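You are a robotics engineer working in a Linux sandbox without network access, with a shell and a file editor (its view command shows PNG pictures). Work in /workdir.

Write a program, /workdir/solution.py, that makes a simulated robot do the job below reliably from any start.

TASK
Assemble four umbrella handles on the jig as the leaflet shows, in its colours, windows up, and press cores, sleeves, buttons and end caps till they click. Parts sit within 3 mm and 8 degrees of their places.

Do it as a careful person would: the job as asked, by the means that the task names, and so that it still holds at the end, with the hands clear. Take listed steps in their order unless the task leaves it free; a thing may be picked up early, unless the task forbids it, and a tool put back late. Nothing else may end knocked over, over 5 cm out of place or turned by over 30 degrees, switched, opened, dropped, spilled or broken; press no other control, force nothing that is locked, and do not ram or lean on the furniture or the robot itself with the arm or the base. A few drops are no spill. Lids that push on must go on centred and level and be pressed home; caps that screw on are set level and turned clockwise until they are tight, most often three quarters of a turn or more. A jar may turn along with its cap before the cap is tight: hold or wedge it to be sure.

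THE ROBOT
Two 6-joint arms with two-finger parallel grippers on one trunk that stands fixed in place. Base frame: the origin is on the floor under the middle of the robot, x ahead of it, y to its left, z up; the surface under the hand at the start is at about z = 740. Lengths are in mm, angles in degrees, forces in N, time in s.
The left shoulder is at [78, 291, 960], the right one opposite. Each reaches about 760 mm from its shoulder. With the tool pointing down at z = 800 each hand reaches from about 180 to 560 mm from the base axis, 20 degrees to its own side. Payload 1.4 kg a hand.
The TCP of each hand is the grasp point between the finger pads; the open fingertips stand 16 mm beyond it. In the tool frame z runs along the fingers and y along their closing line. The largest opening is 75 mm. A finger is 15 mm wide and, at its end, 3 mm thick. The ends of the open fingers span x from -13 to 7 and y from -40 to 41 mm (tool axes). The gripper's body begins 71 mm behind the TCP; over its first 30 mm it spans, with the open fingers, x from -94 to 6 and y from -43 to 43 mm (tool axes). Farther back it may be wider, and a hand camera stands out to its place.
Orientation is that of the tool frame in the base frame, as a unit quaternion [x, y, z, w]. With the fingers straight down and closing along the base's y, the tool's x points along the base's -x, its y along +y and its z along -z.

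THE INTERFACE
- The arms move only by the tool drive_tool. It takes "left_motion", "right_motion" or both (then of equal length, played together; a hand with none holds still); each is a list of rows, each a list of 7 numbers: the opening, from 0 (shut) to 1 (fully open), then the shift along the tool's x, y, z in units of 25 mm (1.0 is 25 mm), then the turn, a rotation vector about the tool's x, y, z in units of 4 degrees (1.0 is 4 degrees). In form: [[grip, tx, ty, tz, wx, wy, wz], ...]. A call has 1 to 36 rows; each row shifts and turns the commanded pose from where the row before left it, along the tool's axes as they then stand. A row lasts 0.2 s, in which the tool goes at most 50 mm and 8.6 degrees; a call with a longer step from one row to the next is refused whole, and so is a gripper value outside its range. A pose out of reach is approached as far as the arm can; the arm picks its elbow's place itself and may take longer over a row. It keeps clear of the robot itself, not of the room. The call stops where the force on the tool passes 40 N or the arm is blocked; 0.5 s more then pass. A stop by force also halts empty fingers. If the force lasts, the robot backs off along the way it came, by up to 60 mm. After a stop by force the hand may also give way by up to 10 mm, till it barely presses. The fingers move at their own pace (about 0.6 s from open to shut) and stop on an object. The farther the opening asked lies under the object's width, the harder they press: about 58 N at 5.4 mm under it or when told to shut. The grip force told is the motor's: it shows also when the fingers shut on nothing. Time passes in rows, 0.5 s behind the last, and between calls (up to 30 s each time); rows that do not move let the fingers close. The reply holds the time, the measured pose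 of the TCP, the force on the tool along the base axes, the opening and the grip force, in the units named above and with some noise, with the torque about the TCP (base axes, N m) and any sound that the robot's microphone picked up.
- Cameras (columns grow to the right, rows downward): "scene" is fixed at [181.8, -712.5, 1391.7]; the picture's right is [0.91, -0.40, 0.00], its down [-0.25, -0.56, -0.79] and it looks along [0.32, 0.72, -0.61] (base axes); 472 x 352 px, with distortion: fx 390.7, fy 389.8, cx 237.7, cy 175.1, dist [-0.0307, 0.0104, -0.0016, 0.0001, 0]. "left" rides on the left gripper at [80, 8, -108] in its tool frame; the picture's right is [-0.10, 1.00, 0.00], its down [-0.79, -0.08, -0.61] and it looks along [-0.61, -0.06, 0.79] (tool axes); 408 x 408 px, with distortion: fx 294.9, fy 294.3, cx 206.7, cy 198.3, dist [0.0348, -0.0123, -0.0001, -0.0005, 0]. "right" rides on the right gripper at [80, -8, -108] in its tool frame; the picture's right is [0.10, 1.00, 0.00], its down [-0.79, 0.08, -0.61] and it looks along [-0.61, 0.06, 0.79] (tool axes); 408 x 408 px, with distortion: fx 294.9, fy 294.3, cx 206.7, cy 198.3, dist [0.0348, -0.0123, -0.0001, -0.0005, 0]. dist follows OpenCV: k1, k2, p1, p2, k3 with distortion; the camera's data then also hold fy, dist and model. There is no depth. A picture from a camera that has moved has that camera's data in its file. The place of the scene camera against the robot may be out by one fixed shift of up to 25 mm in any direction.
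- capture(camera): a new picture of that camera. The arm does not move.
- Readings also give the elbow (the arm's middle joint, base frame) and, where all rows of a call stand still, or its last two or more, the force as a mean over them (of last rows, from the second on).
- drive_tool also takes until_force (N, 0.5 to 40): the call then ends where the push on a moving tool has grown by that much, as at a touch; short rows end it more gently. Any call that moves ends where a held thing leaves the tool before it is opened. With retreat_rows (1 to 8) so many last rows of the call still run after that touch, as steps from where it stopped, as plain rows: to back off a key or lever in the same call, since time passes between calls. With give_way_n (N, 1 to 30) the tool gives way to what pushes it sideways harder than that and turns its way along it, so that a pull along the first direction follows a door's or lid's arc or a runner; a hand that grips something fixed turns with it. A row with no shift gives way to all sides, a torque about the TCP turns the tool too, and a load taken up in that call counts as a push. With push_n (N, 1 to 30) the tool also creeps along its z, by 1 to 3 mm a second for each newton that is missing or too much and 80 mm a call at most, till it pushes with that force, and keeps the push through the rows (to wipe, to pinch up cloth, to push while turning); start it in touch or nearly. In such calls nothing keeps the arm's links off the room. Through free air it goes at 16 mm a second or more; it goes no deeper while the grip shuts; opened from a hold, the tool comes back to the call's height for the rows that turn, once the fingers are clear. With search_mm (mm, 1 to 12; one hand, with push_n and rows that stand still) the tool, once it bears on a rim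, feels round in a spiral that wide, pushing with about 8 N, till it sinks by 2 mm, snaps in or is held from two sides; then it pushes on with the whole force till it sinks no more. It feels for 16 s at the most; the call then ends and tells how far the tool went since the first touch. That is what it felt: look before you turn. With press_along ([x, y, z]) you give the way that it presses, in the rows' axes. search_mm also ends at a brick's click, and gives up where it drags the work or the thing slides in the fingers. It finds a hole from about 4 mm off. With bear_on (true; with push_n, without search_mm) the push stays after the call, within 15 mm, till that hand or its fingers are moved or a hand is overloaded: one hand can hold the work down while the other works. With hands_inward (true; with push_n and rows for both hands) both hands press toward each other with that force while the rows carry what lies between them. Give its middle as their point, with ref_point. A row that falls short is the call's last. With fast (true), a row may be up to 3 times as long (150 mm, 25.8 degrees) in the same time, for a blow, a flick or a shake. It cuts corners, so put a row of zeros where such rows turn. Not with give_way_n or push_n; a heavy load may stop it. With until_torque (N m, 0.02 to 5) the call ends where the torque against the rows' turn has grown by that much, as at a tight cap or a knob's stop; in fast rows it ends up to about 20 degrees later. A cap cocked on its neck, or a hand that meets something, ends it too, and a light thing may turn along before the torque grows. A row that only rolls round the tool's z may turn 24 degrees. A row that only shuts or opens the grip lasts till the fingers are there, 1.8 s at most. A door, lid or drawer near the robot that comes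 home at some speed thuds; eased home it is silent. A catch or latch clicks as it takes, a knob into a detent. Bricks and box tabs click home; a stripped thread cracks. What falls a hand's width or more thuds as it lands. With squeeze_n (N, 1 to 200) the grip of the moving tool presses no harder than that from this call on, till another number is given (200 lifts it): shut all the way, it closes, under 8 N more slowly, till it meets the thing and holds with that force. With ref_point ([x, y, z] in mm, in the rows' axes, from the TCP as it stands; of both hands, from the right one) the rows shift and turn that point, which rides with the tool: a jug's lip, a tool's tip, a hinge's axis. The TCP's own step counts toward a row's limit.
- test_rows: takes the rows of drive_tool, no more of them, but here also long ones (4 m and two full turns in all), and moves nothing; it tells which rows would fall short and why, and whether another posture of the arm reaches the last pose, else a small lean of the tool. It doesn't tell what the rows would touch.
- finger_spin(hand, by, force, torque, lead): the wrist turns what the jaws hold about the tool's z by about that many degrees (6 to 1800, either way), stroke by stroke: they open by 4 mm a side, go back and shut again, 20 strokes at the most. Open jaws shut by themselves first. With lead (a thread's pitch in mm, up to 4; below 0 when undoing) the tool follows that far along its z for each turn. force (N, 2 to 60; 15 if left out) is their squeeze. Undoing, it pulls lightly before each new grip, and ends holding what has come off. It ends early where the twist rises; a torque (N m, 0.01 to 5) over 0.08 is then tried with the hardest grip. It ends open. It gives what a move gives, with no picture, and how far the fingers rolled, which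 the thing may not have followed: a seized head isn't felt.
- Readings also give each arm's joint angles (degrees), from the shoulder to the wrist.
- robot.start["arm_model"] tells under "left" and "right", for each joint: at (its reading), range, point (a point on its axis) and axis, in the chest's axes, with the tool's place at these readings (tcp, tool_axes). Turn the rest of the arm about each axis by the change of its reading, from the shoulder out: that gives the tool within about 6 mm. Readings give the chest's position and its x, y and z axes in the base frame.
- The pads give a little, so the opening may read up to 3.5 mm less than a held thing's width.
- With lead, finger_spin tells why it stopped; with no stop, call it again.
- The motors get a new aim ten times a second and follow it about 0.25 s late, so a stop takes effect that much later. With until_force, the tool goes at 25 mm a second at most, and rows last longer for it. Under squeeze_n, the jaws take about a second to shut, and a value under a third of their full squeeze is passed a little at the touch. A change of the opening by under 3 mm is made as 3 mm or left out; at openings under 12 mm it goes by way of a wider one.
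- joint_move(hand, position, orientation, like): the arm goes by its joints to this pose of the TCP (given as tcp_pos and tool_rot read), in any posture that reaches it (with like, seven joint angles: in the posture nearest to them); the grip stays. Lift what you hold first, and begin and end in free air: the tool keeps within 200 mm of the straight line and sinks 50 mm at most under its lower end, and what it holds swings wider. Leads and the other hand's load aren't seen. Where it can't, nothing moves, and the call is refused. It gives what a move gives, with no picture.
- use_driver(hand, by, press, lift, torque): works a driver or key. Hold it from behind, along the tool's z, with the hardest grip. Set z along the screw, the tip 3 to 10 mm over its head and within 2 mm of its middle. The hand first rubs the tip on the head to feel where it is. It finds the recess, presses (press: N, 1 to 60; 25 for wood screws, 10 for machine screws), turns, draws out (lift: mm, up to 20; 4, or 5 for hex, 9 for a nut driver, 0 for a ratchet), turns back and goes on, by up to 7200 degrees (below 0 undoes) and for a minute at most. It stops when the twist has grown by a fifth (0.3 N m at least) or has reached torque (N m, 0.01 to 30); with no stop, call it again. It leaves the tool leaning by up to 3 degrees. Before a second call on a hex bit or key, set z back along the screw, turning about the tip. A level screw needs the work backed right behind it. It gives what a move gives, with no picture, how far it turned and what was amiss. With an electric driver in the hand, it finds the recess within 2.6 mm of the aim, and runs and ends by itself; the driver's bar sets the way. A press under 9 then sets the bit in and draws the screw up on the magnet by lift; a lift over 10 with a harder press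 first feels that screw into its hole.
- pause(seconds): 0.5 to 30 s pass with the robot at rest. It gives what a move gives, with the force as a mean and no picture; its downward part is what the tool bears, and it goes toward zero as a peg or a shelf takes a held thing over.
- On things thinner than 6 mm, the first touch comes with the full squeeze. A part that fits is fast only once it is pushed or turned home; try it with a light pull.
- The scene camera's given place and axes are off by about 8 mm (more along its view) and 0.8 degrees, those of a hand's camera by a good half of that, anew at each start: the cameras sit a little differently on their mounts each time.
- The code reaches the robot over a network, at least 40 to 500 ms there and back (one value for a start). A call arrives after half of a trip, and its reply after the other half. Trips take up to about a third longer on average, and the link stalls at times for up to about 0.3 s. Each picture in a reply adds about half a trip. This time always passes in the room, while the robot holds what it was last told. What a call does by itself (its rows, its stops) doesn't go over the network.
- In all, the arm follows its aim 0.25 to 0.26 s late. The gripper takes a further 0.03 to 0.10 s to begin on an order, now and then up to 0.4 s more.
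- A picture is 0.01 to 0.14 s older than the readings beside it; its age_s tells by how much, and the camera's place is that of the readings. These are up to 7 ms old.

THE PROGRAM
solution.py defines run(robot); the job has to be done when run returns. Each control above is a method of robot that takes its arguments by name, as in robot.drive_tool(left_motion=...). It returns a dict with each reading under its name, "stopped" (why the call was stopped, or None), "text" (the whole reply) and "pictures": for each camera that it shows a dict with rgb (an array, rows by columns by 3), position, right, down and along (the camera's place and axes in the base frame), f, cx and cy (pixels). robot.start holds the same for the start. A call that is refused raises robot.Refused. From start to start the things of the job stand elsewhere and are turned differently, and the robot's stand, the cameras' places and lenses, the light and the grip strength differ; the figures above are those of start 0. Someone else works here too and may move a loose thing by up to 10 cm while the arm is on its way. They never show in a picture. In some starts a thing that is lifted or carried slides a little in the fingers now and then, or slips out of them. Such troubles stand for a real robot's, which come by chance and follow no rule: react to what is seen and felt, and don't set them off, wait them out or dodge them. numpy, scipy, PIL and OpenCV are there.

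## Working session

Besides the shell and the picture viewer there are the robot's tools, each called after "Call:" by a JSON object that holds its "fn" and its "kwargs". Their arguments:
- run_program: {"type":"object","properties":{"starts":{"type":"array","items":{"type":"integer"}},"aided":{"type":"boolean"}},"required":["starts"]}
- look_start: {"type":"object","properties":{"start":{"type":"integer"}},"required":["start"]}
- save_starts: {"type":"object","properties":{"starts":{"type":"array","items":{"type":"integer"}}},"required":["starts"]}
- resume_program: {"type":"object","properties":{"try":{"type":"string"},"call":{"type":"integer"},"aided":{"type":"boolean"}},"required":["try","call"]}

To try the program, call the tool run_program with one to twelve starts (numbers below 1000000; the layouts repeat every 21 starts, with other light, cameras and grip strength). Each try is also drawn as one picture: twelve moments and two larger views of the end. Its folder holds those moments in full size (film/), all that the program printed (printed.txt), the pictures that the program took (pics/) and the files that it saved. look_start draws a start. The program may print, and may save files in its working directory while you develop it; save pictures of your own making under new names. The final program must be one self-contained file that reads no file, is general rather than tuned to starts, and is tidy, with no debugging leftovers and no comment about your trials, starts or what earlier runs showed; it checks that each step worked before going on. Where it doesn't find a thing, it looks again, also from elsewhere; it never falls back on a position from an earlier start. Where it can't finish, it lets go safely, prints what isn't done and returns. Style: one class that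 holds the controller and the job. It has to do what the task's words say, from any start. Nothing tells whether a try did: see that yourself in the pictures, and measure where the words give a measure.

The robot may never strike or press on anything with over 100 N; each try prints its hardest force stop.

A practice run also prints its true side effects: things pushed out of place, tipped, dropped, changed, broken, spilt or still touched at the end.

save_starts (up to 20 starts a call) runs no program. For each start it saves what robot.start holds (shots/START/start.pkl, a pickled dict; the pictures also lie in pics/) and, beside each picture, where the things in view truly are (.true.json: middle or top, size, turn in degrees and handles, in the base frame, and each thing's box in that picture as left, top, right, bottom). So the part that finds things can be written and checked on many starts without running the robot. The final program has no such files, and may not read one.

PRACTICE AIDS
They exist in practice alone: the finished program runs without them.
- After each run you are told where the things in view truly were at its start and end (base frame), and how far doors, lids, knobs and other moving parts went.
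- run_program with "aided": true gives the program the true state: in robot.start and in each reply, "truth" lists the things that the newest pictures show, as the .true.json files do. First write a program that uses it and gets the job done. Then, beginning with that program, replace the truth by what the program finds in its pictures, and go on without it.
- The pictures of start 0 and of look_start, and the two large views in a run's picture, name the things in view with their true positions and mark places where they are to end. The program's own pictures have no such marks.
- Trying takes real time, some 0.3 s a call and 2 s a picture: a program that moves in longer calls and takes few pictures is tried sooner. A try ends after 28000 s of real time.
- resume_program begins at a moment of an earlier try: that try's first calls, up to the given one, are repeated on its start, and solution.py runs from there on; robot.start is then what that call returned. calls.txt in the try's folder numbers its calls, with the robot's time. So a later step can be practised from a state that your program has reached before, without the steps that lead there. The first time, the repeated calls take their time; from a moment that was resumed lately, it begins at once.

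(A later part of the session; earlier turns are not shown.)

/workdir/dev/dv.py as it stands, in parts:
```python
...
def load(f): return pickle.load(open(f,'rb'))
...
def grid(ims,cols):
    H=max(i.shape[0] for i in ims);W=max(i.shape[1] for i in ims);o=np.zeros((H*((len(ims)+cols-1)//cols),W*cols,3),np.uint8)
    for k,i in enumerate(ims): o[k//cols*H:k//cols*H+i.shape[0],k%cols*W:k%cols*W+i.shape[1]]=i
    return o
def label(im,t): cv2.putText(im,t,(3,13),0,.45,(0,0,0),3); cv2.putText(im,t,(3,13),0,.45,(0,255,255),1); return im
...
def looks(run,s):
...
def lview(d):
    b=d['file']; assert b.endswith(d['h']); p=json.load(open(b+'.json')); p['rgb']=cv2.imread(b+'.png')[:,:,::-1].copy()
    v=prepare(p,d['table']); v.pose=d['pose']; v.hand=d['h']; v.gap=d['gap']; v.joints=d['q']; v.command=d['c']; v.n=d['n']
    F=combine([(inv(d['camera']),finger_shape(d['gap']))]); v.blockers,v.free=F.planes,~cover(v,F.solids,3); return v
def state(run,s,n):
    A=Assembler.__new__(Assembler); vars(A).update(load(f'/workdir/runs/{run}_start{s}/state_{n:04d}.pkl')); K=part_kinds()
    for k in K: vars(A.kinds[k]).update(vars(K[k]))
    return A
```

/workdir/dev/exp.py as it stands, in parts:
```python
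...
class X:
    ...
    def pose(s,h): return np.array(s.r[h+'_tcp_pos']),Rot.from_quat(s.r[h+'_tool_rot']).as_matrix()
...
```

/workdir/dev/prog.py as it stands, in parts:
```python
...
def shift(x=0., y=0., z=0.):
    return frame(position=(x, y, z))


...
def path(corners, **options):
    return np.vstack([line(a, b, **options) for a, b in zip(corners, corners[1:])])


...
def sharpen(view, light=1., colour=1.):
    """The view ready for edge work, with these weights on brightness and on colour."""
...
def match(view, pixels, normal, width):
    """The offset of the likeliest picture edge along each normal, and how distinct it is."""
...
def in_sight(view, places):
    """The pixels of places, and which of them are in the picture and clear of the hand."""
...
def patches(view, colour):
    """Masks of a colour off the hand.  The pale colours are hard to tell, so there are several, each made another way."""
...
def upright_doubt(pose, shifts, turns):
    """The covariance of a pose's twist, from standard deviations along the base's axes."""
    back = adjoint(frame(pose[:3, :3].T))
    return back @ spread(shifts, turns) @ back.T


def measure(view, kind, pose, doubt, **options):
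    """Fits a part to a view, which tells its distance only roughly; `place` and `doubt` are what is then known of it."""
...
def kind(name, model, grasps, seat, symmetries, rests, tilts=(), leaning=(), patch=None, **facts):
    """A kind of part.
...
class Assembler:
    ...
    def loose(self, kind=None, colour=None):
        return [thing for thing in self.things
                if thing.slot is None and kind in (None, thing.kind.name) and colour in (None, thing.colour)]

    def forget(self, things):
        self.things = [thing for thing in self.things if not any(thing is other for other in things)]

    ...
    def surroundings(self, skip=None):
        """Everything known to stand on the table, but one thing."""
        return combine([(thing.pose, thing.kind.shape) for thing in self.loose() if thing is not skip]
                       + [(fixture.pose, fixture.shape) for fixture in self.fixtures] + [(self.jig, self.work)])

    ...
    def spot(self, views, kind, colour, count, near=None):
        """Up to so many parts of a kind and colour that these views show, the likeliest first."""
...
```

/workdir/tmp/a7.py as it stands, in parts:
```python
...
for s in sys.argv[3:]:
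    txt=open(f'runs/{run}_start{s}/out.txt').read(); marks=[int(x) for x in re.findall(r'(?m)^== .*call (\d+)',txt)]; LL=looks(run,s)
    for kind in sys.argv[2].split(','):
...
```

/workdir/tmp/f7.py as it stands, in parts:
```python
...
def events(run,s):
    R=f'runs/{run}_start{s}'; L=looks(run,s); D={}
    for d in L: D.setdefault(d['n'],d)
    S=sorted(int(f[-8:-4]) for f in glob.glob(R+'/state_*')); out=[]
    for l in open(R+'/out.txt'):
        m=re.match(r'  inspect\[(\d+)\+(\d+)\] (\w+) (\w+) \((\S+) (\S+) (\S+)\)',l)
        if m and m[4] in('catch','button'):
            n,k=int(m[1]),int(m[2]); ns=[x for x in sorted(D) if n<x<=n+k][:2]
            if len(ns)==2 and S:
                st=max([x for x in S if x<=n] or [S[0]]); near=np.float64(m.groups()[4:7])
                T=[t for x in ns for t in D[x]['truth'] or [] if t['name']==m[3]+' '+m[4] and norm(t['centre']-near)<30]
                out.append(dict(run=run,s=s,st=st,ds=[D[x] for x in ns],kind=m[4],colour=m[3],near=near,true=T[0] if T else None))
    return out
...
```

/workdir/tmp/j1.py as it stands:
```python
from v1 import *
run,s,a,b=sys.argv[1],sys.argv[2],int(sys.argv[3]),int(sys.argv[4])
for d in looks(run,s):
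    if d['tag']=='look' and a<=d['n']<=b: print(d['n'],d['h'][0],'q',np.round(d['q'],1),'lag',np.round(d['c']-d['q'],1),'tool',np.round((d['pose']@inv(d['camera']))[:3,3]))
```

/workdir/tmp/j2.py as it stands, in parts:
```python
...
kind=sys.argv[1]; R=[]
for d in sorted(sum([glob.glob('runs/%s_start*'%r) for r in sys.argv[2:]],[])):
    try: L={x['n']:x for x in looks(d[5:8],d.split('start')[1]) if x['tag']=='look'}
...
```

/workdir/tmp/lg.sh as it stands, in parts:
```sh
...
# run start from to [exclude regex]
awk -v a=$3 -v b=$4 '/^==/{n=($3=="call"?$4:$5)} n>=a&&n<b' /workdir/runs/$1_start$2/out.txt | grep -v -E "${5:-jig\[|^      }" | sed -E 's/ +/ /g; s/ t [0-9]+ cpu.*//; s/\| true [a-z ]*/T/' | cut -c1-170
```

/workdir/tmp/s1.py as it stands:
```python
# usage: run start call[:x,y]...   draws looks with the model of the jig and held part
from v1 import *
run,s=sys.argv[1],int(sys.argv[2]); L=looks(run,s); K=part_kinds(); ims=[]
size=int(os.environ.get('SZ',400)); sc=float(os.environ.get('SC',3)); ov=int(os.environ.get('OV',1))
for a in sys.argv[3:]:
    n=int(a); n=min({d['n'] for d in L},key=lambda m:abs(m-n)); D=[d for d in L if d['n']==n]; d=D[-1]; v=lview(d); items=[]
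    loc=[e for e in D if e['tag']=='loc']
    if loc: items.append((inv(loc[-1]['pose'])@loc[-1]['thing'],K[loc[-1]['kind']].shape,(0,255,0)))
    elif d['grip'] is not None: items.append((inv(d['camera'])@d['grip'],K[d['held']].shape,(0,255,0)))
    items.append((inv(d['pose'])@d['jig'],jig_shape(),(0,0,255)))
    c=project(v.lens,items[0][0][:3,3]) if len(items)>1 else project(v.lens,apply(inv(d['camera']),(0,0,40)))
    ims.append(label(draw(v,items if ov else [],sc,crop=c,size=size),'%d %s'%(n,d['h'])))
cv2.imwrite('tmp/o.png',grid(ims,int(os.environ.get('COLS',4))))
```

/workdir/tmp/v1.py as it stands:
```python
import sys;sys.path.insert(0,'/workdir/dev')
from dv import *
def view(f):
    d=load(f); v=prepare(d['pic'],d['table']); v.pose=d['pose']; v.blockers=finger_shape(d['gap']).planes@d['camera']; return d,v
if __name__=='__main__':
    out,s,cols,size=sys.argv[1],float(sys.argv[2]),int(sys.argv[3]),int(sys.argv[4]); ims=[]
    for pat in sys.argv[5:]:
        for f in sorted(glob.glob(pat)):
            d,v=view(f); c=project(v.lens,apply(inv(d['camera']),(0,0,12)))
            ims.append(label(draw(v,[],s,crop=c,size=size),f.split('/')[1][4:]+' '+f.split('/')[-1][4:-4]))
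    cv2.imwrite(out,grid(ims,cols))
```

```bash
cd /workdir && python tmp/j1.py 027 60 105 226; SC=1 SZ=408 OV=0 COLS=4 python tmp/s1.py 027 60 108 110 112 114 116 142 146 210
```

```text
108 r q [ 23.6  47.2  66.   48.5  78.1 -92.4] lag [ 0.5  1.7 -0.3  0.6  0.6 -0.4] tool [ 561. -100.  853.]
110 r q [ 22.8  56.   50.   61.4  90.2 100.2] lag [-0.4  1.2 -0.9  0.7  0.6  1. ] tool [548. -54. 854.]
112 r q [20.4 62.9 44.4 55.5 84.6 33.6] lag [-0.2  1.2  0.4 -1.  -0.6 -0.3] tool [552. -82. 819.]
114 r q [20.7 65.5 42.3 55.7 84.5 33.7] lag [ 0.7  2.7  1.4 -5.  -0.7  1. ] tool [553. -80. 807.]
116 r q [20.6 65.7 42.4 55.1 83.2 33.8] lag [ 1.2  5.7  0.5 -6.6  0.5  1.1] tool [553. -77. 807.]
120 r q [ 28.3  46.6  71.2  40.8  89.2 -43.7] lag [ 0.3  0.5 -0.7  0.3  0.7 -0.3] tool [529. -92. 835.]
122 r q [22.3 54.7 52.2 61.5 90.6 99.7] lag [-0.2 -0.6  0.2 -0.2 -0.5  1.2] tool [543. -63. 853.]
126 r q [ 26.6  45.   71.3  42.2  85.1 -59.5] lag [ 0.4  0.5 -0.3 -0.3  0.6 -0.6] tool [538. -98. 847.]
128 r q [22.4 54.  52.2 61.6 90.4 99.7] lag [-0.3 -0.5 -0.1  0.5 -0.5  1.1] tool [543. -62. 859.]
130 r q [25.5 64.8 41.4 57.4 94.9 28.2] lag [ 0.4  0.6  0.  -1.5  0.7 -0.4] tool [545. -72. 812.]
132 r q [25.1 65.1 41.4 56.  94.9 27.4] lag [-0.4  4.5 -1.  -3.9  0.9 -0.1] tool [549. -72. 810.]
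134 r q [25.1 66.9 38.2 57.6 94.7 27.4] lag [-0.6  6.   0.8 -7.6  1.2  1. ] tool [552. -71. 810.]
138 r q [ 25.1  46.1  71.1  43.8  81.3 -75.9] lag [ 0.3  0.8 -0.5 -0.2 -0.4 -0.4] tool [ 545. -102.  839.]
140 r q [22.3 54.7 53.  60.5 90.  99.8] lag [-0.3  1.7 -1.8  1.  -0.1  1.2] tool [543. -61. 851.]
142 r q [19.5 61.3 47.9 52.3 88.1 52.3] lag [-0.4  1.3  0.1 -1.  -0.6 -0.4] tool [565. -85. 818.]
144 r q [20.6 63.4 51.7 46.4 88.  53.1] lag [ 0.2  1.6  0.1 -0.8 -0.6  0.6] tool [562. -75. 783.]
146 r q [20.5 64.6 53.6 42.4 89.7 53.4] lag [ 0.8  2.2 -0.2 -0.1 -0.6  0.8] tool [568. -80. 764.]
156 r q [ 28.6  46.   70.2  41.7  89.  -43.6] lag [ 0.4  1.2 -0.3 -0.3  0.8 -0.4] tool [529. -88. 844.]
158 r q [ 22.4  54.3  52.3  61.1  90.4 100.1] lag [-0.2 -0.2 -0.5  0.7 -0.7  1. ] tool [544. -61. 856.]
160 r q [19.4 62.  46.4 52.2 87.9 52.8] lag [-0.4  1.9 -1.5  0.2 -0.5 -0.6] tool [569. -83. 817.]
162 r q [21.  63.2 51.3 46.5 89.2 53.6] lag [ 0.3  2.9 -2.   0.3  0.   0.5] tool [564. -75. 785.]
164 r q [20.5 65.3 51.3 43.5 89.2 53.9] lag [ 0.8  2.8 -1.4 -0.9 -2.1  1. ] tool [568. -78. 768.]
174 r q [ 24.2  51.6  59.4  47.6  84.6 -16.7] lag [ 0.5  1.1  0.3 -0.7  0.6 -0.3] tool [536. -94. 843.]
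176 r q [  28.3   55.3   52.2   59.8   88.2 -102.9] lag [ 0.5  1.9 -2.   1.6  0.8 -0.7] tool [565. -81. 850.]
178 r q [24.7 62.8 43.4 54.  96.4 38.5] lag [-0.2  1.4  0.4 -0.8  0.5  0.9] tool [558. -71. 821.]
180 r q [25.2 63.4 44.7 52.1 95.9 38.8] lag [ 0.6  4.9 -1.6 -2.3 -0.9  0.8] tool [557. -68. 811.]
182 r q [24.3 65.5 41.1 54.3 95.4 38.3] lag [-0.7  6.1  0.7 -7.2  1.8 -0.3] tool [557. -69. 810.]
186 r q [ 24.3  51.7  59.4  46.7  84.7 -16.9] lag [ 0.2 -1.2 -0.4  0.  -0.5 -0.3] tool [540. -91. 841.]
188 r q [ 23.2  38.4  77.5  41.6  92.2 100.9] lag [ 0.6 -1.4  0.6 -0.9  0.8  1.1] tool [531. -65. 876.]
190 r q [ 28.   46.6  68.3  43.3  89.1 -43.8] lag [ 0.5  2.  -1.6  0.1  0.8 -0.2] tool [535. -91. 848.]
192 r q [ 22.4  42.   79.   38.3  91.7 100.6] lag [-0.1  0.4 -0.2 -0.7 -0.3  0.7] tool [535. -69. 843.]
194 r q [21.2 57.3 53.9 47.2 82.6 14.9] lag [-0.3  3.  -1.8  0.2 -0.8 -0.7] tool [550. -83. 824.]
196 r q [21.9 60.3 51.9 46.  82.3 14.6] lag [ 0.7  4.8 -1.8 -2.1 -0.7 -0.2] tool [555. -76. 808.]
198 r q [21.9 62.5 48.1 48.5 82.7 14.9] lag [ 0.9  6.5 -0.2 -7.5  1.5  1.3] tool [552. -75. 808.]
202 r q [ 27.9  47.6  68.2  41.8  89.8 -43.4] lag [ 0.5  1.1 -0.5 -0.4  0.9 -0.3] tool [537. -93. 840.]
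204 r q [ 14.7  55.6  55.3  58.   75.4 108.5] lag [-0.3 -1.1 -0.4 -0.5 -0.6  0.7] tool [563. -85. 847.]
206 r q [25.6 65.7 39.7 51.4 97.9 28. ] lag [ 0.2  1.5 -2.  -0.7  0.6 -0.7] tool [573. -67. 813.]
208 r q [24.7 62.6 49.7 41.9 97.9 27.6] lag [-0.2 -0.7 -1.  -0.3  0.5 -0.3] tool [578. -72. 795.]
210 r q [25.8 64.  54.6 36.7 98.6 28.2] lag [ 0.5  2.2 -0.7 -0.3  0.8  0.7] tool [569. -68. 764.]
219 r q [24.9 63.6 49.  43.2 97.8 27.9] lag [-0.3  2.3 -2.6  1.6 -0.5 -0.2] tool [572. -72. 792.]
```

View /workdir/tmp/o.png

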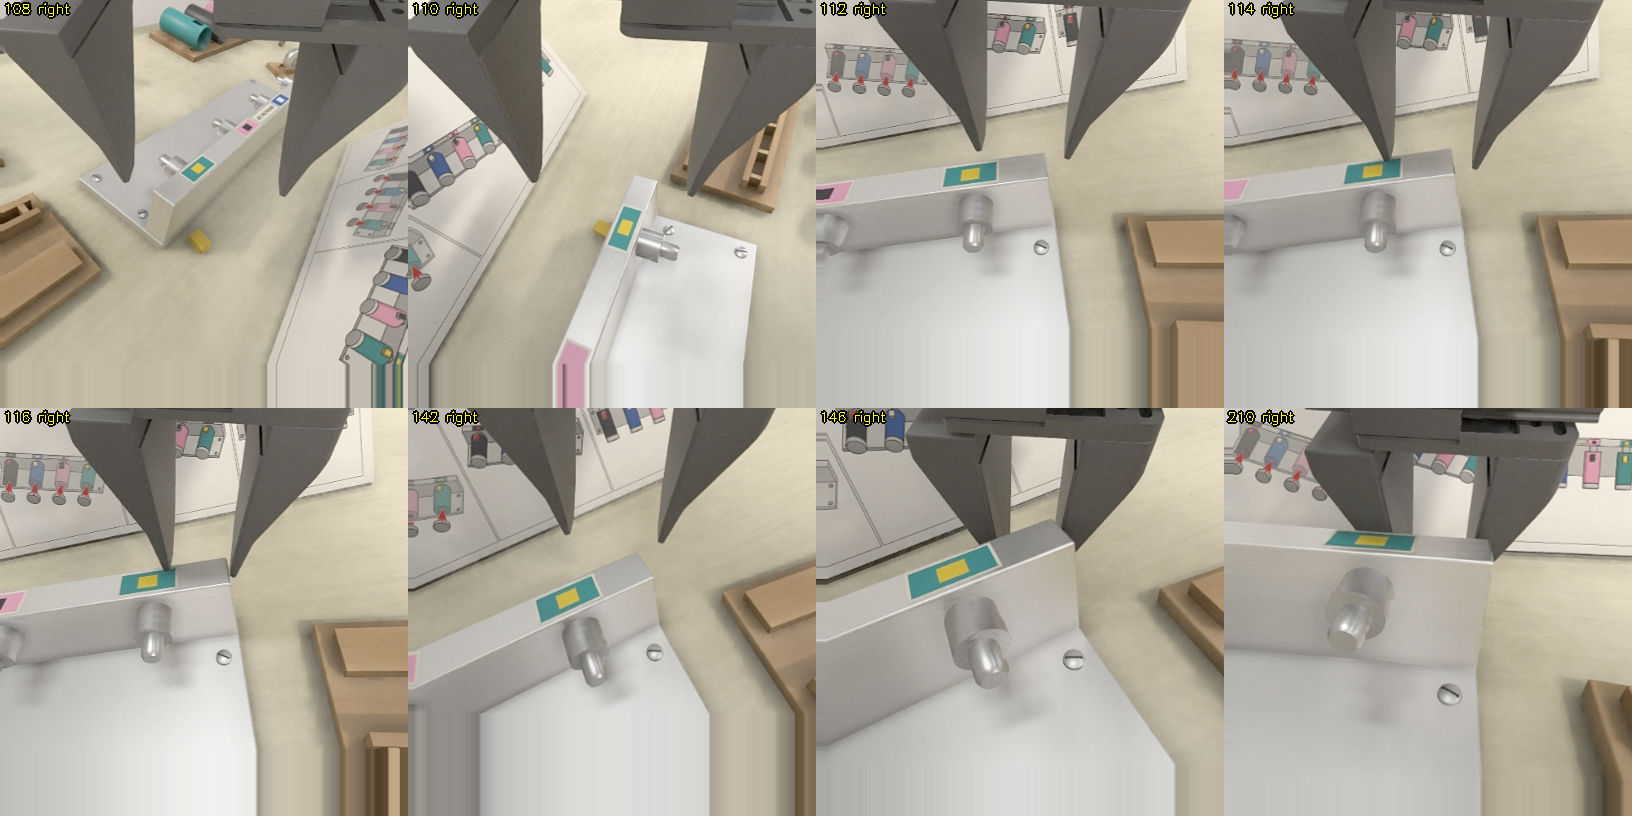

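```bash
cd /workdir && sed -n '/STOCK/,/== core 0/p' runs/027_start57/out.txt | grep -v -E 'jig\[|grip\[|      (black|blue|pink|teal|white) (sleeve|core|cap)|      beige' | sed -E 's/ +/ /g; s/ t [0-9]+ cpu.*//; s/\| true [a-z ]*/T/' | cut -c1-170; python - <<'E'
import sys; sys.path.insert(0,'tmp')
from v1 import *
L=looks('027',57); S={}
for d in L:
    if d['n']<80:
        for t in d['truth']: S[t['name']]=t
for k,t in S.items():
    if 'button' in k or 'catch' in k: print(k,t['centre'],t.get('yaw'),t.get('tilt'))
E
```

```text
STOCK call 80 fixtures [[314.0, 303.0, 745.0], [356.0, -206.0, 745.0], 'tray (467 -190 750) yaw -0 tilt 1', [523.0, 478.0, 745.0], [689.0, 721.0, 880.0], [722.0, 67.0, 88
 red button (534 -242 744) yaw 2 tilt 2 s0.96
 white button (454 263 752) yaw -92 tilt 3 s0.61
 black button (511 217 752) yaw 90 tilt 4 s0.99
 yellow button (575 -120 744) yaw 35 tilt 2 s1.00
FIND_ALL True
== clear call 80
 inspect[80+4] white button (454 263 752) yaw -92 tilt 3 s0.61 -> (458 270 752) yaw -179 tilt 1 s0.64 | no truth near
 stage? white button (458 270 752) yaw -179 tilt 1 s0.64 direct None
 pick[84] left cost 0.0 w 11.2 open 25.2 [ -0.8 0. 17.1 0. -10. 0. ] tool [ 1. -11. 1.]
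 locate[86] button True [ 0.22 3.72 0.24 -0.11 -0.02 -0.82] | no truth near
 locate[88] button True [-0.27 0.12 0.25 -1.12 -0.26 0.1 ] | no truth near
 locate[90] button True [-0.12 0.01 -0.05 -0.9 -0.42 0.02] | no truth near
 settle 0.35 in 3 
Trying again: the fingers missed the button
 in pick < shift_aside < clear_jig < persist call 95
== clear call 97
 inspect[97+8] black button (511 217 752) yaw 90 tilt 4 s0.99 -> (512 217 756) yaw -61 tilt 92 s0.51 T(511 216 752) yaw 90.0 tilt 0
 stage? black button (512 217 756) yaw -61 tilt 92 s0.51 direct None
 pick[105] left cost 10.5 w 8.4 open 16.4 [ 9.2 11.8 -0. -86.8 28.2 -28.2] tool [ -2. -53. -8.]
 locate[107] button True [-7.25 5.64 -3.41 0.72 1.8 0.73] T(511 216 752) yaw 90.0 tilt 0
 locate[109] button True [-0.65 -0.74 0.18 4.61 0.92 0. ] T(511 216 752) yaw 90.0 tilt 0
 locate[111] button True [-0.27 -0.33 0.73 -1.65 1.5 -0.33] T(511 216 752) yaw 90.0 tilt 0
 [117] REPLY stopped in row 2 (left hand): the force on the tool passed its limit at 40 N (the readings are from after the stop); the commanded pose is now the measured o
Trying again: the arm met something on its way
 in step < settle < pick < shift_aside < clear_jig < persist call 117
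== clear call 119
 inspect[119+14] white button (458 274 752) yaw 0 tilt 2 s0.64 -> NONE T(511 216 752) yaw 90.0 tilt 0
STOCK call 186 fixtures [[332.0, 427.0, 745.0], [357.0, -206.0, 745.0], 'tray (466 -191 750) yaw -0 tilt 0', [523.0, 479.0, 745.0], [704.0, 724.0, 880.0], [722.0, 68.0, 8
 red button (535 -242 743) yaw -2 tilt 1 s0.99
 white button (459 -28 752) yaw -93 tilt 1 s0.45
 black button (507 216 752) yaw -101 tilt 2 s0.78
 yellow button (576 -120 744) yaw -146 tilt 1 s1.05
 inspect[186+13] white button (459 -28 752) yaw -93 tilt 1 s0.45 -> (515 -35 752) yaw -1 tilt 0 s0.62 | no truth near
FIND_ALL True
== clear call 199
 inspect[199+5] black button (507 216 752) yaw -101 tilt 2 s0.78 -> (511 216 752) yaw -91 tilt 2 s0.96 T(511 216 752) yaw 90.0 tilt 0
 stage? black button (511 216 752) yaw -91 tilt 2 s0.96 direct None
 pick[204] left cost 17.5 w 18.5 open 26.5 [ 3.9 -9.4 12.4 40.6 -25.6 104.9] tool [ 7. -42. 19.]
 locate[206] button True [ 0.11 -0.28 0.05 -1.06 1.26 1.18] T(511 216 752) yaw 90.0 tilt 0
 locate[208] button True [-0.13 0.11 -0.16 0.85 0.12 0.36] T(511 216 752) yaw 90.0 tilt 0
 locate[210] button True [-0.12 0.25 0.02 0.11 -0. 0.44] T(511 216 752) yaw 90.0 tilt 0
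 settle 1.71 in 6 
 settle 0.70 in 0 
 STAGED black button (414 362 745) yaw -45 tilt 2 s0.96 call 226
 inspect[226+14] white button (515 -35 752) yaw -1 tilt 0 s0.62 -> NONE | no truth near
STOCK call 291 fixtures [[287.0, 345.0, 745.0], [305.0, 421.0, 745.0], [358.0, -204.0, 745.0], 'tray (467 -190 752) yaw -0 tilt 0', [524.0, 478.0, 745.0], [711.0, 728.0, 
 red button (535 -242 744) yaw 175 tilt 1 s0.96
 white button (511 112 752) yaw -177 tilt 3 s0.73
 black button (416 366 744) yaw 158 tilt 1 s1.00
 yellow button (575 -121 744) yaw -147 tilt 1 s0.92
FIND_ALL True
== clear call 291
 inspect[291+4] white button (511 112 752) yaw -177 tilt 3 s0.73 -> (517 110 752) yaw 168 tilt 1 s0.44 T(511 114 752) yaw 4.0 tilt 0
 stage? white button (517 110 752) yaw 168 tilt 1 s0.44 direct None
 pick[295] left cost 10.0 w 12.4 open 26.4 [ 10.4 1.3 12.1 -61.3 -4.8 -156.7] tool [ 0. -42. -0.]
 locate[297] button True [ 5.24 -2.62 -1.54 2.41 -0.13 11.17] T(511 114 752) yaw 4.0 tilt 0
 locate[299] button True [ 1.78 -0.32 0.74 -1.45 0.36 2.97] T(511 114 752) yaw 4.0 tilt 0
 locate[301] button True [ 0.81 -0.02 0.39 -0.24 0.38 0.4 ] T(511 114 752) yaw 4.0 tilt 0
 settle 0.56 in 1 
 settle 0.66 in 0 
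 STAGED white button (332 31 744) yaw 105 tilt 1 s0.44 call 312
== core 0 call 312
STOCK call 1434 fixtures [[357.0, -205.0, 745.0], 'tray (467 -190 751) yaw -0 tilt 1', [524.0, 478.0, 745.0], [686.0, 725.0, 880.0], [722.0, 67.0, 880.0]]
 red button (536 -242 744) yaw -179 tilt 2 s0.97
 white button (334 30 748) yaw 41 tilt 89 s0.78
 black button (416 365 744) yaw 158 tilt 3 s1.00
 yellow button (576 -120 744) yaw 36 tilt 4 s1.02
 inspect[1434+13] beige catch (381 -320 763) yaw 93 tilt 4 s0.39 -> NONE | no truth near
== catch 3 call 1447
 inspect[1447+13] beige catch (529 506 761) yaw 162 tilt 90 s0.59 -> NONE | no truth near
== catch 3 call 1460
STOCK call 1512 fixtures [[332.0, 427.0, 745.0], [358.0, -205.0, 745.0], 'tray (467 -191 750) yaw -0 tilt 0', [524.0, 477.0, 745.0], [698.0, 727.0, 880.0], [722.0, 68.0, 
 red button (536 -243 743) yaw 175 tilt 1 s0.99
 white button (334 30 743) yaw 118 tilt 4 s0.82
 black button (416 366 744) yaw 155 tilt 4 s0.99
 yellow button (576 -121 744) yaw -146 tilt 2 s1.03
 inspect[1512+12] beige catch (511 545 753) yaw -17 tilt 2 s0.37 -> NONE | no truth near
== catch 3 call 1524
 inspect[1524+13] beige catch (441 -160 775) yaw -178 tilt 91 s0.39 -> NONE | no truth near
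== catch 3 call 1537
STOCK call 1588 fixtures [[335.0, 395.0, 745.0], [358.0, -204.0, 745.0], 'tray (467 -191 751) yaw -0 tilt 0', [524.0, 479.0, 745.0], [706.0, 724.0, 880.0], [722.0, 67.0, 
 red button (536 -243 743) yaw -3 tilt 1 s0.97
 white button (333 30 744) yaw 114 tilt 0 s0.77
 black button (415 366 744) yaw 160 tilt 3 s1.01
 yellow button (576 -122 744) yaw -147 tilt 1 s1.00
 inspect[1588+13] beige catch (425 -90 762) yaw 178 tilt 90 s0.43 -> NONE | no truth near
== catch 3 call 1601
 inspect[1601+12] beige catch (385 -324 761) yaw 93 tilt 89 s0.36 -> NONE | no truth near
== catch 3 call 1613
ABORT
drag left [ 0. 0. -0. 0. 0. -0. -0.03 0.03 0.05 0.14 0.13 0.03]
drag right [ 0. 0. -0. 0. 0. -0. -0.15 -0.07 0.02 -0.1 0.11 0.06]
beige catch [275.0, -276.0, 753.0] -132.0 0
red button [537.0, -242.0, 744.0] 178.0 0
white button [511.0, 114.0, 752.0] 4.0 0
black button [511.0, 216.0, 752.0] 90.0 0
yellow button [577.0, -121.0, 744.0] 34.0 0
```

```bash
cd /workdir && sed -n '/^def painted/,/^def overlap/p' src/b_vision.py; cat tmp/f2.py; cat tmp/f1.py
```

```text
def painted(tone, colour):
    """Which pixels show a colour; their tone is taken against the table's."""
    light, red, yellow = np.moveaxis(tone, -1, 0)
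    return {'red': lambda: (red > .55) & (yellow < .3) & (light < -.45),
            'yellow': lambda: (yellow > .55) & (red < .3) & (light > -.9),
            'blue': lambda: (yellow < -.42) & (red < -.12),
            'pink': lambda: (red > .16) & (red < .6) & (yellow < -.13) & (light > -.9),
            'teal': lambda: (red < -.36) & (yellow > -.42),
            'black': lambda: (light < -.62) & (np.abs(red + .05) < .13) & (yellow < -.02) & (yellow > -.38),
            'white': lambda: (light > -.9) & (np.abs(red + .05) < .09) & (yellow < -.06) & (yellow > -.38),
            'beige': lambda: (yellow > .09) & (yellow < .55) & (red > .02) & (red < .03 + .55 * yellow) & (light > -.9),
            'wood': lambda: (red > .085) & (red < .35) & (yellow > .02) & (yellow < .5),
            'table': lambda: (light > -.6) & (np.abs(red) < .06) & (yellow > -.06) & (yellow < .1)}[colour]()


def patches(view, colour):
    """Masks of a colour off the hand.  The pale colours are hard to tell, so there are several, each made another way."""
    tone, masks = view.tone, [painted(view.tone, colour)]
    light, red, yellow = np.moveaxis(tone, -1, 0)
    if colour in ('white', 'beige'):
        coarse = cv2.medianBlur(np.clip(128 + tone[::4, ::4] * (90, 300, 300), 0, 255).astype(np.uint8), 17)
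        ground = (cv2.resize(coarse, view.free.shape) - 128.) / (90, 300, 300)
        darker, warmer = ground[..., 0] - light, yellow - ground[..., 2]
    if colour == 'beige':
        ridge = morph(red + yellow, cv2.MORPH_TOPHAT, 35)
        masks = [(ridge > .1) & (red + yellow > .05) & (red > .02) & (red < .06 + .55 * yellow) & (yellow < .6) & (light > -1.8),
                 painted(tone - np.clip(ground[..., 2:], 0, .075) * (0, .5, 1), colour)]
    if colour == 'white':
        grey = (ground[..., 2] < -.09) & (darker + 4 * warmer > .26) & (yellow < -.04) & (light > -1)
        masks = [morph(masks[0] & ((warmer < -.07) | (np.abs(darker) > .1)), cv2.MORPH_CLOSE, 3), morph(grey, cv2.MORPH_OPEN, 7)]
    return [mask & view.free for mask in masks]


def morph(image, operation, size):
    """A morphological operation with a square on a mask or a grey picture."""
    return cv2.morphologyEx(np.float32(image), operation, np.ones((size, size))).astype(image.dtype)


def coloured(view, pose, solids, colour):
    """The share of what can be seen of solids that shows a colour; their pose is in the camera's frame."""
    mask = cover(view, [apply(pose, solid) for solid in solids]) & view.free
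    return (painted(view.tone[mask], colour).sum() + .5) / (mask.sum() + 1)


def blobs(view, mask, height, smallest, largest):
    """The patches of a mask whose area across the view, in mm2, is within bounds if they lie at this height.

    A patch is vague by the share of its rim that looks just like it.
    """
    labels, stats, centres = cv2.connectedComponentsWithStats(mask.astype(np.uint8), connectivity=4)[1:]
    places = on_level(view, centres, height)
    offsets = apply(inv(view.pose), places)
    areas = stats[:, 4] * offsets[:, 2] ** 3 / norm(offsets, axis=1) / view.lens['f'] ** 2
    found = []
    for index in np.flatnonzero((areas > smallest) & (areas < largest) & (stats[:, 4] > 15) & (norm(offsets, axis=1) < 520)):
        size = int(2.2 * stats[index, 2:4].max()) + 10
        corner = (centres[index] - size / 2).astype(int)
        window = np.stack(np.meshgrid(*(corner[:, None] + np.arange(size))), -1).astype(np.float32)
        own, free, rgb = (cv2.remap(image.astype(np.float32), window, None, cv2.INTER_NEAREST)
                          for image in (labels == index, view.free, view.rgb))
        wider = cv2.dilate(own, np.ones((3, 3)))
        inner, outer = (norm(rgb - cv2.blur(rgb * part[..., None], (7, 7)) / (cv2.blur(part, (7, 7))[..., None] + 1e-6), axis=2)
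                        for part in (own, 1 - wider))
        cut, rim = (wider > free).any(), cv2.dilate(own, np.ones((5, 5))) > wider
        found.append(Record(view=view, pixel=centres[index], place=places[index], range=offsets[index, 2] + 150 * cut, cut=cut,
                            corner=corner, own=(own + wider * (inner < outer)) > 0, free=free > 0,
                            vague=np.mean(inner[rim] < 11), light=np.median(view.tone[labels == index, 0])))
    return found


def overlap(blob, pose, solids, rounds=0):
# show the views of a place: run start x y z [colour]
from v1 import *
from sv import truth
def get(run,s):
    d,V=load(f'tmp/rp{run}_{s}.pkl'); A=Assembler.__new__(Assembler); vars(A).update(d); A.kinds=part_kinds(); return A,V
def crops(V,p,colour,n=6,size=90,sc=3):
    ims=[]; S=[v for v in V if in_sight(v,np.array(p))[1]]; S.sort(key=lambda v:norm(v.pose[:3,3]-p))
    for v in S[:n]:
        u=in_sight(v,np.array(p))[0]; a=cv2.getRectSubPix(np.ascontiguousarray(np.clip(v.rgb[...,::-1]*1.1,0,255).astype(np.uint8)),(size,size),tuple(map(float,u)))
        m=cv2.getRectSubPix(np.uint8(patches(v,colour))*255,(size,size),tuple(map(float,u)))
        a=cv2.resize(a,None,fx=sc,fy=sc,interpolation=cv2.INTER_CUBIC); m=cv2.resize(cv2.merge([m]*3),None,fx=sc,fy=sc,interpolation=0)
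        ims.append(label(np.ascontiguousarray(np.vstack([a[::-1,::-1],m[::-1,::-1]])),'%d d%.0f'%(v.n,norm(v.pose[:3,3]-p))))
    return ims
if __name__=='__main__':
    ims=[]
    for a in sys.argv[2:]:
        s,x,y,z,c=a.split(','); A,V=get(sys.argv[1],int(s)); r=crops(V,(float(x),float(y),float(z)),c,size=70,sc=3); ims+=r+[0*r[0]]*(6-len(r))
    cv2.imwrite('tmp/o.png',grid(ims,6))
# replay calibration + stock; compare with truth
from v1 import *
from c8 import replay
from sv import truth
def check(A,T,s):
    out=[]; used=set()
    for t in T:
        nm=t['name']; k=nm.split()[-1]
        if k not in A.kinds: continue
        c=[(norm((th.pose[:3,3]-t['centre'])[:2]),i,th) for i,th in enumerate(A.things) if th.kind.name==k and (k in('core','catch','cap') or nm.startswith(th.colour))]
        d,i,th=min(c,key=lambda x:x[0]) if c else (999,-1,None)
        if d<14: used.add(i)
        if d>=14 or th.score<.6: out.append('%s%s (%d %d %d) t%s %s'%('MISS ' if d>=14 else 'low ',nm,*t['centre'],t.get('tilt'),'' if d>=14 else '%.2f'%th.score))
    for i,th in enumerate(A.things):
        if i not in used and not(th.kind.name=='cap' and th.score>.7): out.append('FALSE %s %s (%d %d %d) %.2f'%(th.colour,th.kind.name,*th.pose[:3,3],th.score))
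    return out
if __name__=='__main__':
  run=sys.argv[1]
  for s in map(int,sys.argv[2:]):
    t=time.time(); f=f'tmp/rp{run}_{s}.pkl'
    if os.path.exists(f):
        d,V=load(f); A=Assembler.__new__(Assembler); vars(A).update(d); A.kinds=part_kinds()
    else:
        A,V,res=replay(run,s); pickle.dump(({k:v for k,v in vars(A).items() if k not in('robot','reply','last')},V),open(f,'wb'))
    A.take_stock(V); T=truth(s,[dict(truth=v.truth) for v in V])
    print(s,s%21,'%.0fs'%(time.time()-t),'; '.join(check(A,T,s)),flush=True)
```

```bash
cd /workdir && cat > tmp/j4.py <<'E'
# crops + masks of a place in given calls of a run: run start x y z colour calls...
from v1 import *
run,s=sys.argv[1:3]; p=np.array(list(map(float,sys.argv[3:6]))); c=sys.argv[6]
a,b=map(int,sys.argv[7:9]); L=[d for d in looks(run,s) if d['tag']=='look' and a<=d['n']<=b]
V=[lview(d) for d in L]; V=[v for v in V if in_sight(v,p)[1]]; V.sort(key=lambda v:norm(v.pose[:3,3]-p)); ims=[]; size,sc=80,3
for v in V[:6]:
    u=tuple(map(float,in_sight(v,p)[0])); a=cv2.getRectSubPix(np.ascontiguousarray(np.clip(v.rgb[...,::-1]*1.1,0,255).astype(np.uint8)),(size,size),u)
    M=patches(v,c); m=cv2.getRectSubPix(np.dstack([np.uint8(M[0])*255,np.uint8(M[-1])*255,np.uint8(M[-1])*0]),(size,size),u)
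    ims.append(label(np.ascontiguousarray(np.vstack([cv2.resize(a,None,fx=sc,fy=sc,interpolation=cv2.INTER_CUBIC)[::-1,::-1],cv2.resize(m,None,fx=sc,fy=sc,interpolation=0)[::-1,::-1]])),'%d d%.0f'%(v.n,norm(v.pose[:3,3]-p))))
cv2.imwrite(sys.argv[9],grid(ims,6))
E
python tmp/j4.py 027 57 511 114 752 white 40 80 tmp/a.png; python tmp/j4.py 027 57 511 114 752 white 280 302 tmp/b.png; python -c "
import cv2,numpy as np; cv2.imwrite('tmp/o.png',np.vstack([cv2.imread('tmp/a.png'),cv2.imread('tmp/b.png')]))"
```

```text
(no output)
```

View /workdir/tmp/o.png

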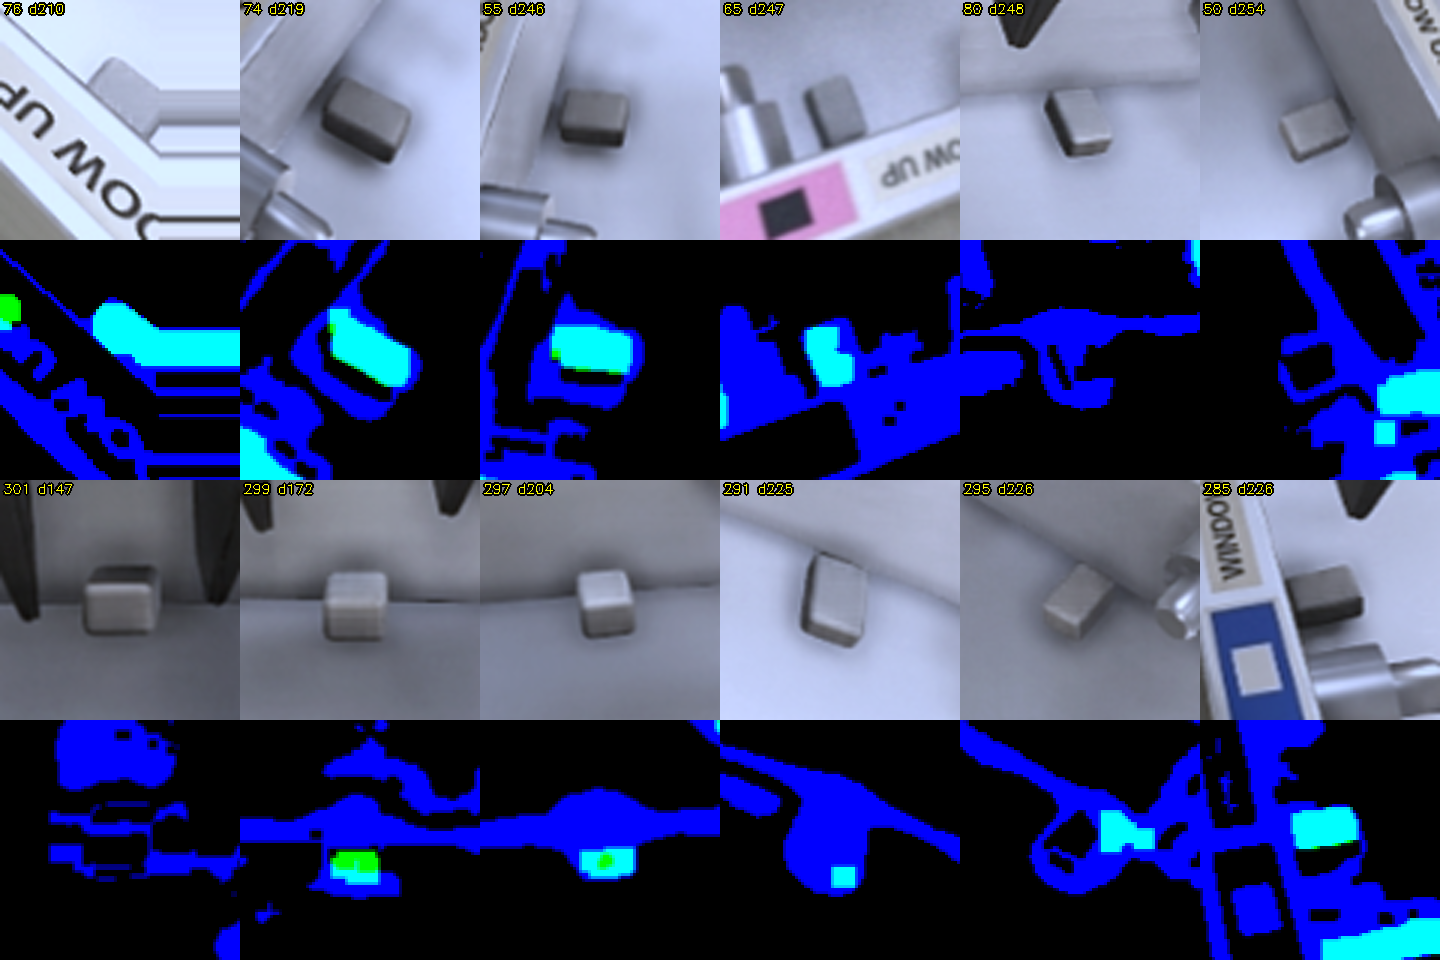

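```bash
cd /workdir && cat > tmp/j5.py <<'E'
# inspect benchmark: spot result against the prior, by edges
from v1 import *
import re
def cases(runs,kinds=('button','catch')):
  for d in sorted(sum([glob.glob('runs/%s_start*'%r) for r in runs],[])):
    run,s=d[5:8],d.split('start')[1]; L=[x for x in looks(run,s) if x['tag']=='look']; st=None; J={x['n']:x for x in looks(run,s) if x['tag']=='jig'}
    for l in open(d+'/out.txt'):
        m=re.match(r'== .*call (\d+)',l)
        if m: st=int(m[1])
        m=re.match(r'  inspect\[(\d+)\+(\d+)\] (\w+) (\w+) \((\S+) (\S+) (\S+)\)',l)
        if m and st and m[4] in kinds:
            n=int(m[1]); A=state(run,s,st); p=np.array([float(m[i]) for i in (5,6,7)])
            th=[t for t in A.loose(m[4],m[3]) if norm(t.pose[:3,3]-p)<2]
            ds=[J.get(x['n'],x) for x in L if n<x['n']<=n+int(m[2])][:2]
            if not th or len(ds)<2: continue
            T=[t for x in ds for t in x['truth'] if t['name']==m[3]+' '+m[4] and norm(t['centre']-p)<45]
            yield (run,s,n),A,th[0],ds,(min(T,key=lambda t:norm(t['centre']-p)) if T else None),len(ds[0]['truth'])
def edges(A,th,pose,views):
    doubt,Q=upright_doubt(pose,(3,3,1.5),(2,2,5)),[]
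    for v in views:
        b=A.surroundings().planes@shift(z=2.5)@v.pose
        r=measure(sharpen(v,*th.kind.contrast),th.kind,pose,doubt,blockers=b,reach=8); Q.append(r.quality); pose=r.place
    return pose,Q
def cls(P): return int(np.argmax(np.abs(P[2,:3])))
if __name__=='__main__':
    R=[]
    for key,A,th,ds,t,nt in cases(sys.argv[1:]):
        V=[lview(x) for x in ds]; A.forget([th]); f=A.spot(V,th.kind,th.colour,1,th.pose[:3,3])
        R.append(dict(key=key,kind=th.kind.name,colour=th.colour,prior=th.pose,ps=th.score,moves=th.moves,t=t,nt=nt,found=f and (f[0].pose,f[0].score),a=edges(A,th,th.pose,V),b=f and edges(A,th,f[0].pose,V)))
    pickle.dump(R,open('tmp/j5_%s.pkl'%sys.argv[1],'wb'))
E
(time python tmp/j5.py 027) 2>&1 | tail -4 & python tmp/j5.py 025 2>&1 | tail -3; wait
```

```text
    R.append(dict(key=key,kind=th.kind.name,colour=th.colour,prior=th.pose,ps=th.score,moves=th.moves,t=t,nt=nt,found=f and (f[0].pose,f[0].score),a=edges(A,th,th.pose,V),b=f and edges(A,th,f[0].pose,V)))
                                                                                             ^^^^^^^^
AttributeError: 'types.SimpleNamespace' object has no attribute 'moves'

real	3m46.569s
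user	3m43.683s
sys	0m2.197s
```

```bash
cd /workdir && cat > tmp/j6.py <<'E'
from v1 import *
R=load('tmp/j5_027.pkl'); print(len(R))
def err(P,t):
    if P is None: return 99,False
    tilt=np.degrees(np.arccos(abs(P[2,2]))); tt=min(t['tilt'],180-t['tilt']); yaw=np.degrees(np.arctan2(P[1,0],P[0,0]))
    return norm((P[:3,3]-t['centre'])[:2]), abs(tilt-tt)<25 and (tt>30 or abs((yaw-t['yaw']+90)%180-90)<15)
Q={True:[],False:[]}
for r in R:
    t=r['t']; qa=r['a'][1]; qb=r['b'][1] if r['b'] else [0,0]; sc=r['found'][1] if r['found'] else 0
    if t is None:
        if sc<.8: print('  none',r['key'],r['colour'],r['nt'],'ps %.2f sc %.2f'%(r['ps'],sc),np.round(qa,2),np.round(qb,2))
        continue
    ea,oa=err(r['a'][0],t); eb,ob=err(r['found'][0] if r['found'] else None,t); ec,oc=err(r['b'][0] if r['b'] else None,t)
    Q[bool(oa and ea<5)].append(np.mean(qa))
    if not(ob and eb<5) or (not(oa and ea<5) and np.mean(qa)>np.mean(qb)-.1): print(r['key'],r['colour'],r['kind'],'mv',r['moves'],'ps %.2f sc %.2f'%(r['ps'],sc),'prior e%.0f'%ea,oa,np.round(qa,2),'| found e%.0f'%eb,ob,'e%.0f'%ec,oc,np.round(qb,2))
for k in Q: print(k,len(Q[k]),np.percentile(Q[k],[0,10,25,50,75,90,100]))
E
python tmp/j6.py
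```

```text
204
  none ('027', '46', 888) red 16 ps 0.97 sc 0.00 [0.27 0.06] [0 0]
('027', '50', 94) beige catch mv 0 ps 0.86 sc 0.72 prior e1 True [0.55 0.54] | found e96 False e96 False [0.68 0.82]
  none ('027', '50', 117) beige 16 ps 0.93 sc 0.00 [0.22 0.12] [0 0]
('027', '50', 1019) white button mv 1 ps 0.92 sc 0.79 prior e1 True [0.66 0.66] | found e0 False e1 False [0.68 0.56]
  none ('027', '51', 394) beige 16 ps 0.82 sc 0.53 [0.07 0.06] [0.58 0.62]
('027', '51', 1015) white button mv 3 ps 0.87 sc 0.77 prior e1 True [0.66 0.86] | found e1 False e1 False [0.45 0.81]
('027', '52', 80) beige catch mv 0 ps 0.53 sc 0.53 prior e14 False [0.29 0.7 ] | found e2 True e2 True [0.39 0.54]
('027', '56', 80) beige catch mv 0 ps 0.91 sc 0.64 prior e4 True [0.65 0.16] | found e7 True e4 True [0.64 0.17]
  none ('027', '57', 80) white 16 ps 0.61 sc 0.64 [0.44 0.52] [0.46 0.52]
('027', '57', 97) black button mv 0 ps 0.99 sc 0.54 prior e0 True [0.84 0.93] | found e6 False e0 False [0.81 0.83]
  none ('027', '57', 119) white 16 ps 0.64 sc 0.00 [0.49 0.45] [0 0]
  none ('027', '57', 226) white 16 ps 0.62 sc 0.00 [0.49 0.55] [0 0]
('027', '57', 291) white button mv 0 ps 0.73 sc 0.44 prior e1 True [0.74 0.63] | found e8 False e1 True [0.65 0.68]
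  none ('027', '57', 490) beige 16 ps 0.94 sc 0.62 [0.02 0.02] [0.75 0.63]
  none ('027', '57', 563) beige 16 ps 0.82 sc 0.00 [0.05 0.04] [0 0]
('027', '57', 695) beige catch mv 0 ps 0.88 sc 0.00 prior e8 True [0.4  0.36] | found e99 False e99 False [0 0]
  none ('027', '57', 1447) beige 16 ps 0.59 sc 0.00 [0.   0.19] [0 0]
  none ('027', '57', 1524) beige 16 ps 0.39 sc 0.00 [0.26 0.46] [0 0]
  none ('027', '57', 1601) beige 16 ps 0.36 sc 0.00 [0.29 0.13] [0 0]
('027', '60', 105) yellow button mv 0 ps 0.94 sc 0.68 prior e8 True [0.68 0.69] | found e4 True e8 True [0.68 0.71]
('027', '60', 118) yellow button mv 0 ps 0.68 sc 0.55 prior e7 True [0.62 0.47] | found e5 False e7 False [0.21 0.41]
('027', '60', 136) yellow button mv 0 ps 0.71 sc 0.72 prior e7 True [0.84 0.44] | found e3 True e7 True [0.83 0.44]
('027', '60', 172) yellow button mv 0 ps 0.68 sc 0.59 prior e2 True [0.67 0.61] | found e5 True e2 True [0.73 0.63]
('027', '60', 184) yellow button mv 0 ps 0.59 sc 0.52 prior e1 True [0.76 0.82] | found e6 False e3 False [0.  0.5]
('027', '60', 1269) black button mv 0 ps 0.77 sc 0.80 prior e2 False [0.29 0.29] | found e1 False e4 False [0.38 0.71]
  none ('027', '61', 804) white 16 ps 0.79 sc 0.61 [0.21 0.24] [0.53 0.71]
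True 169 [0.34 0.54 0.6  0.66 0.77 0.83 0.91]
False 20 [0.07 0.22 0.27 0.39 0.52 0.6  0.69]
```

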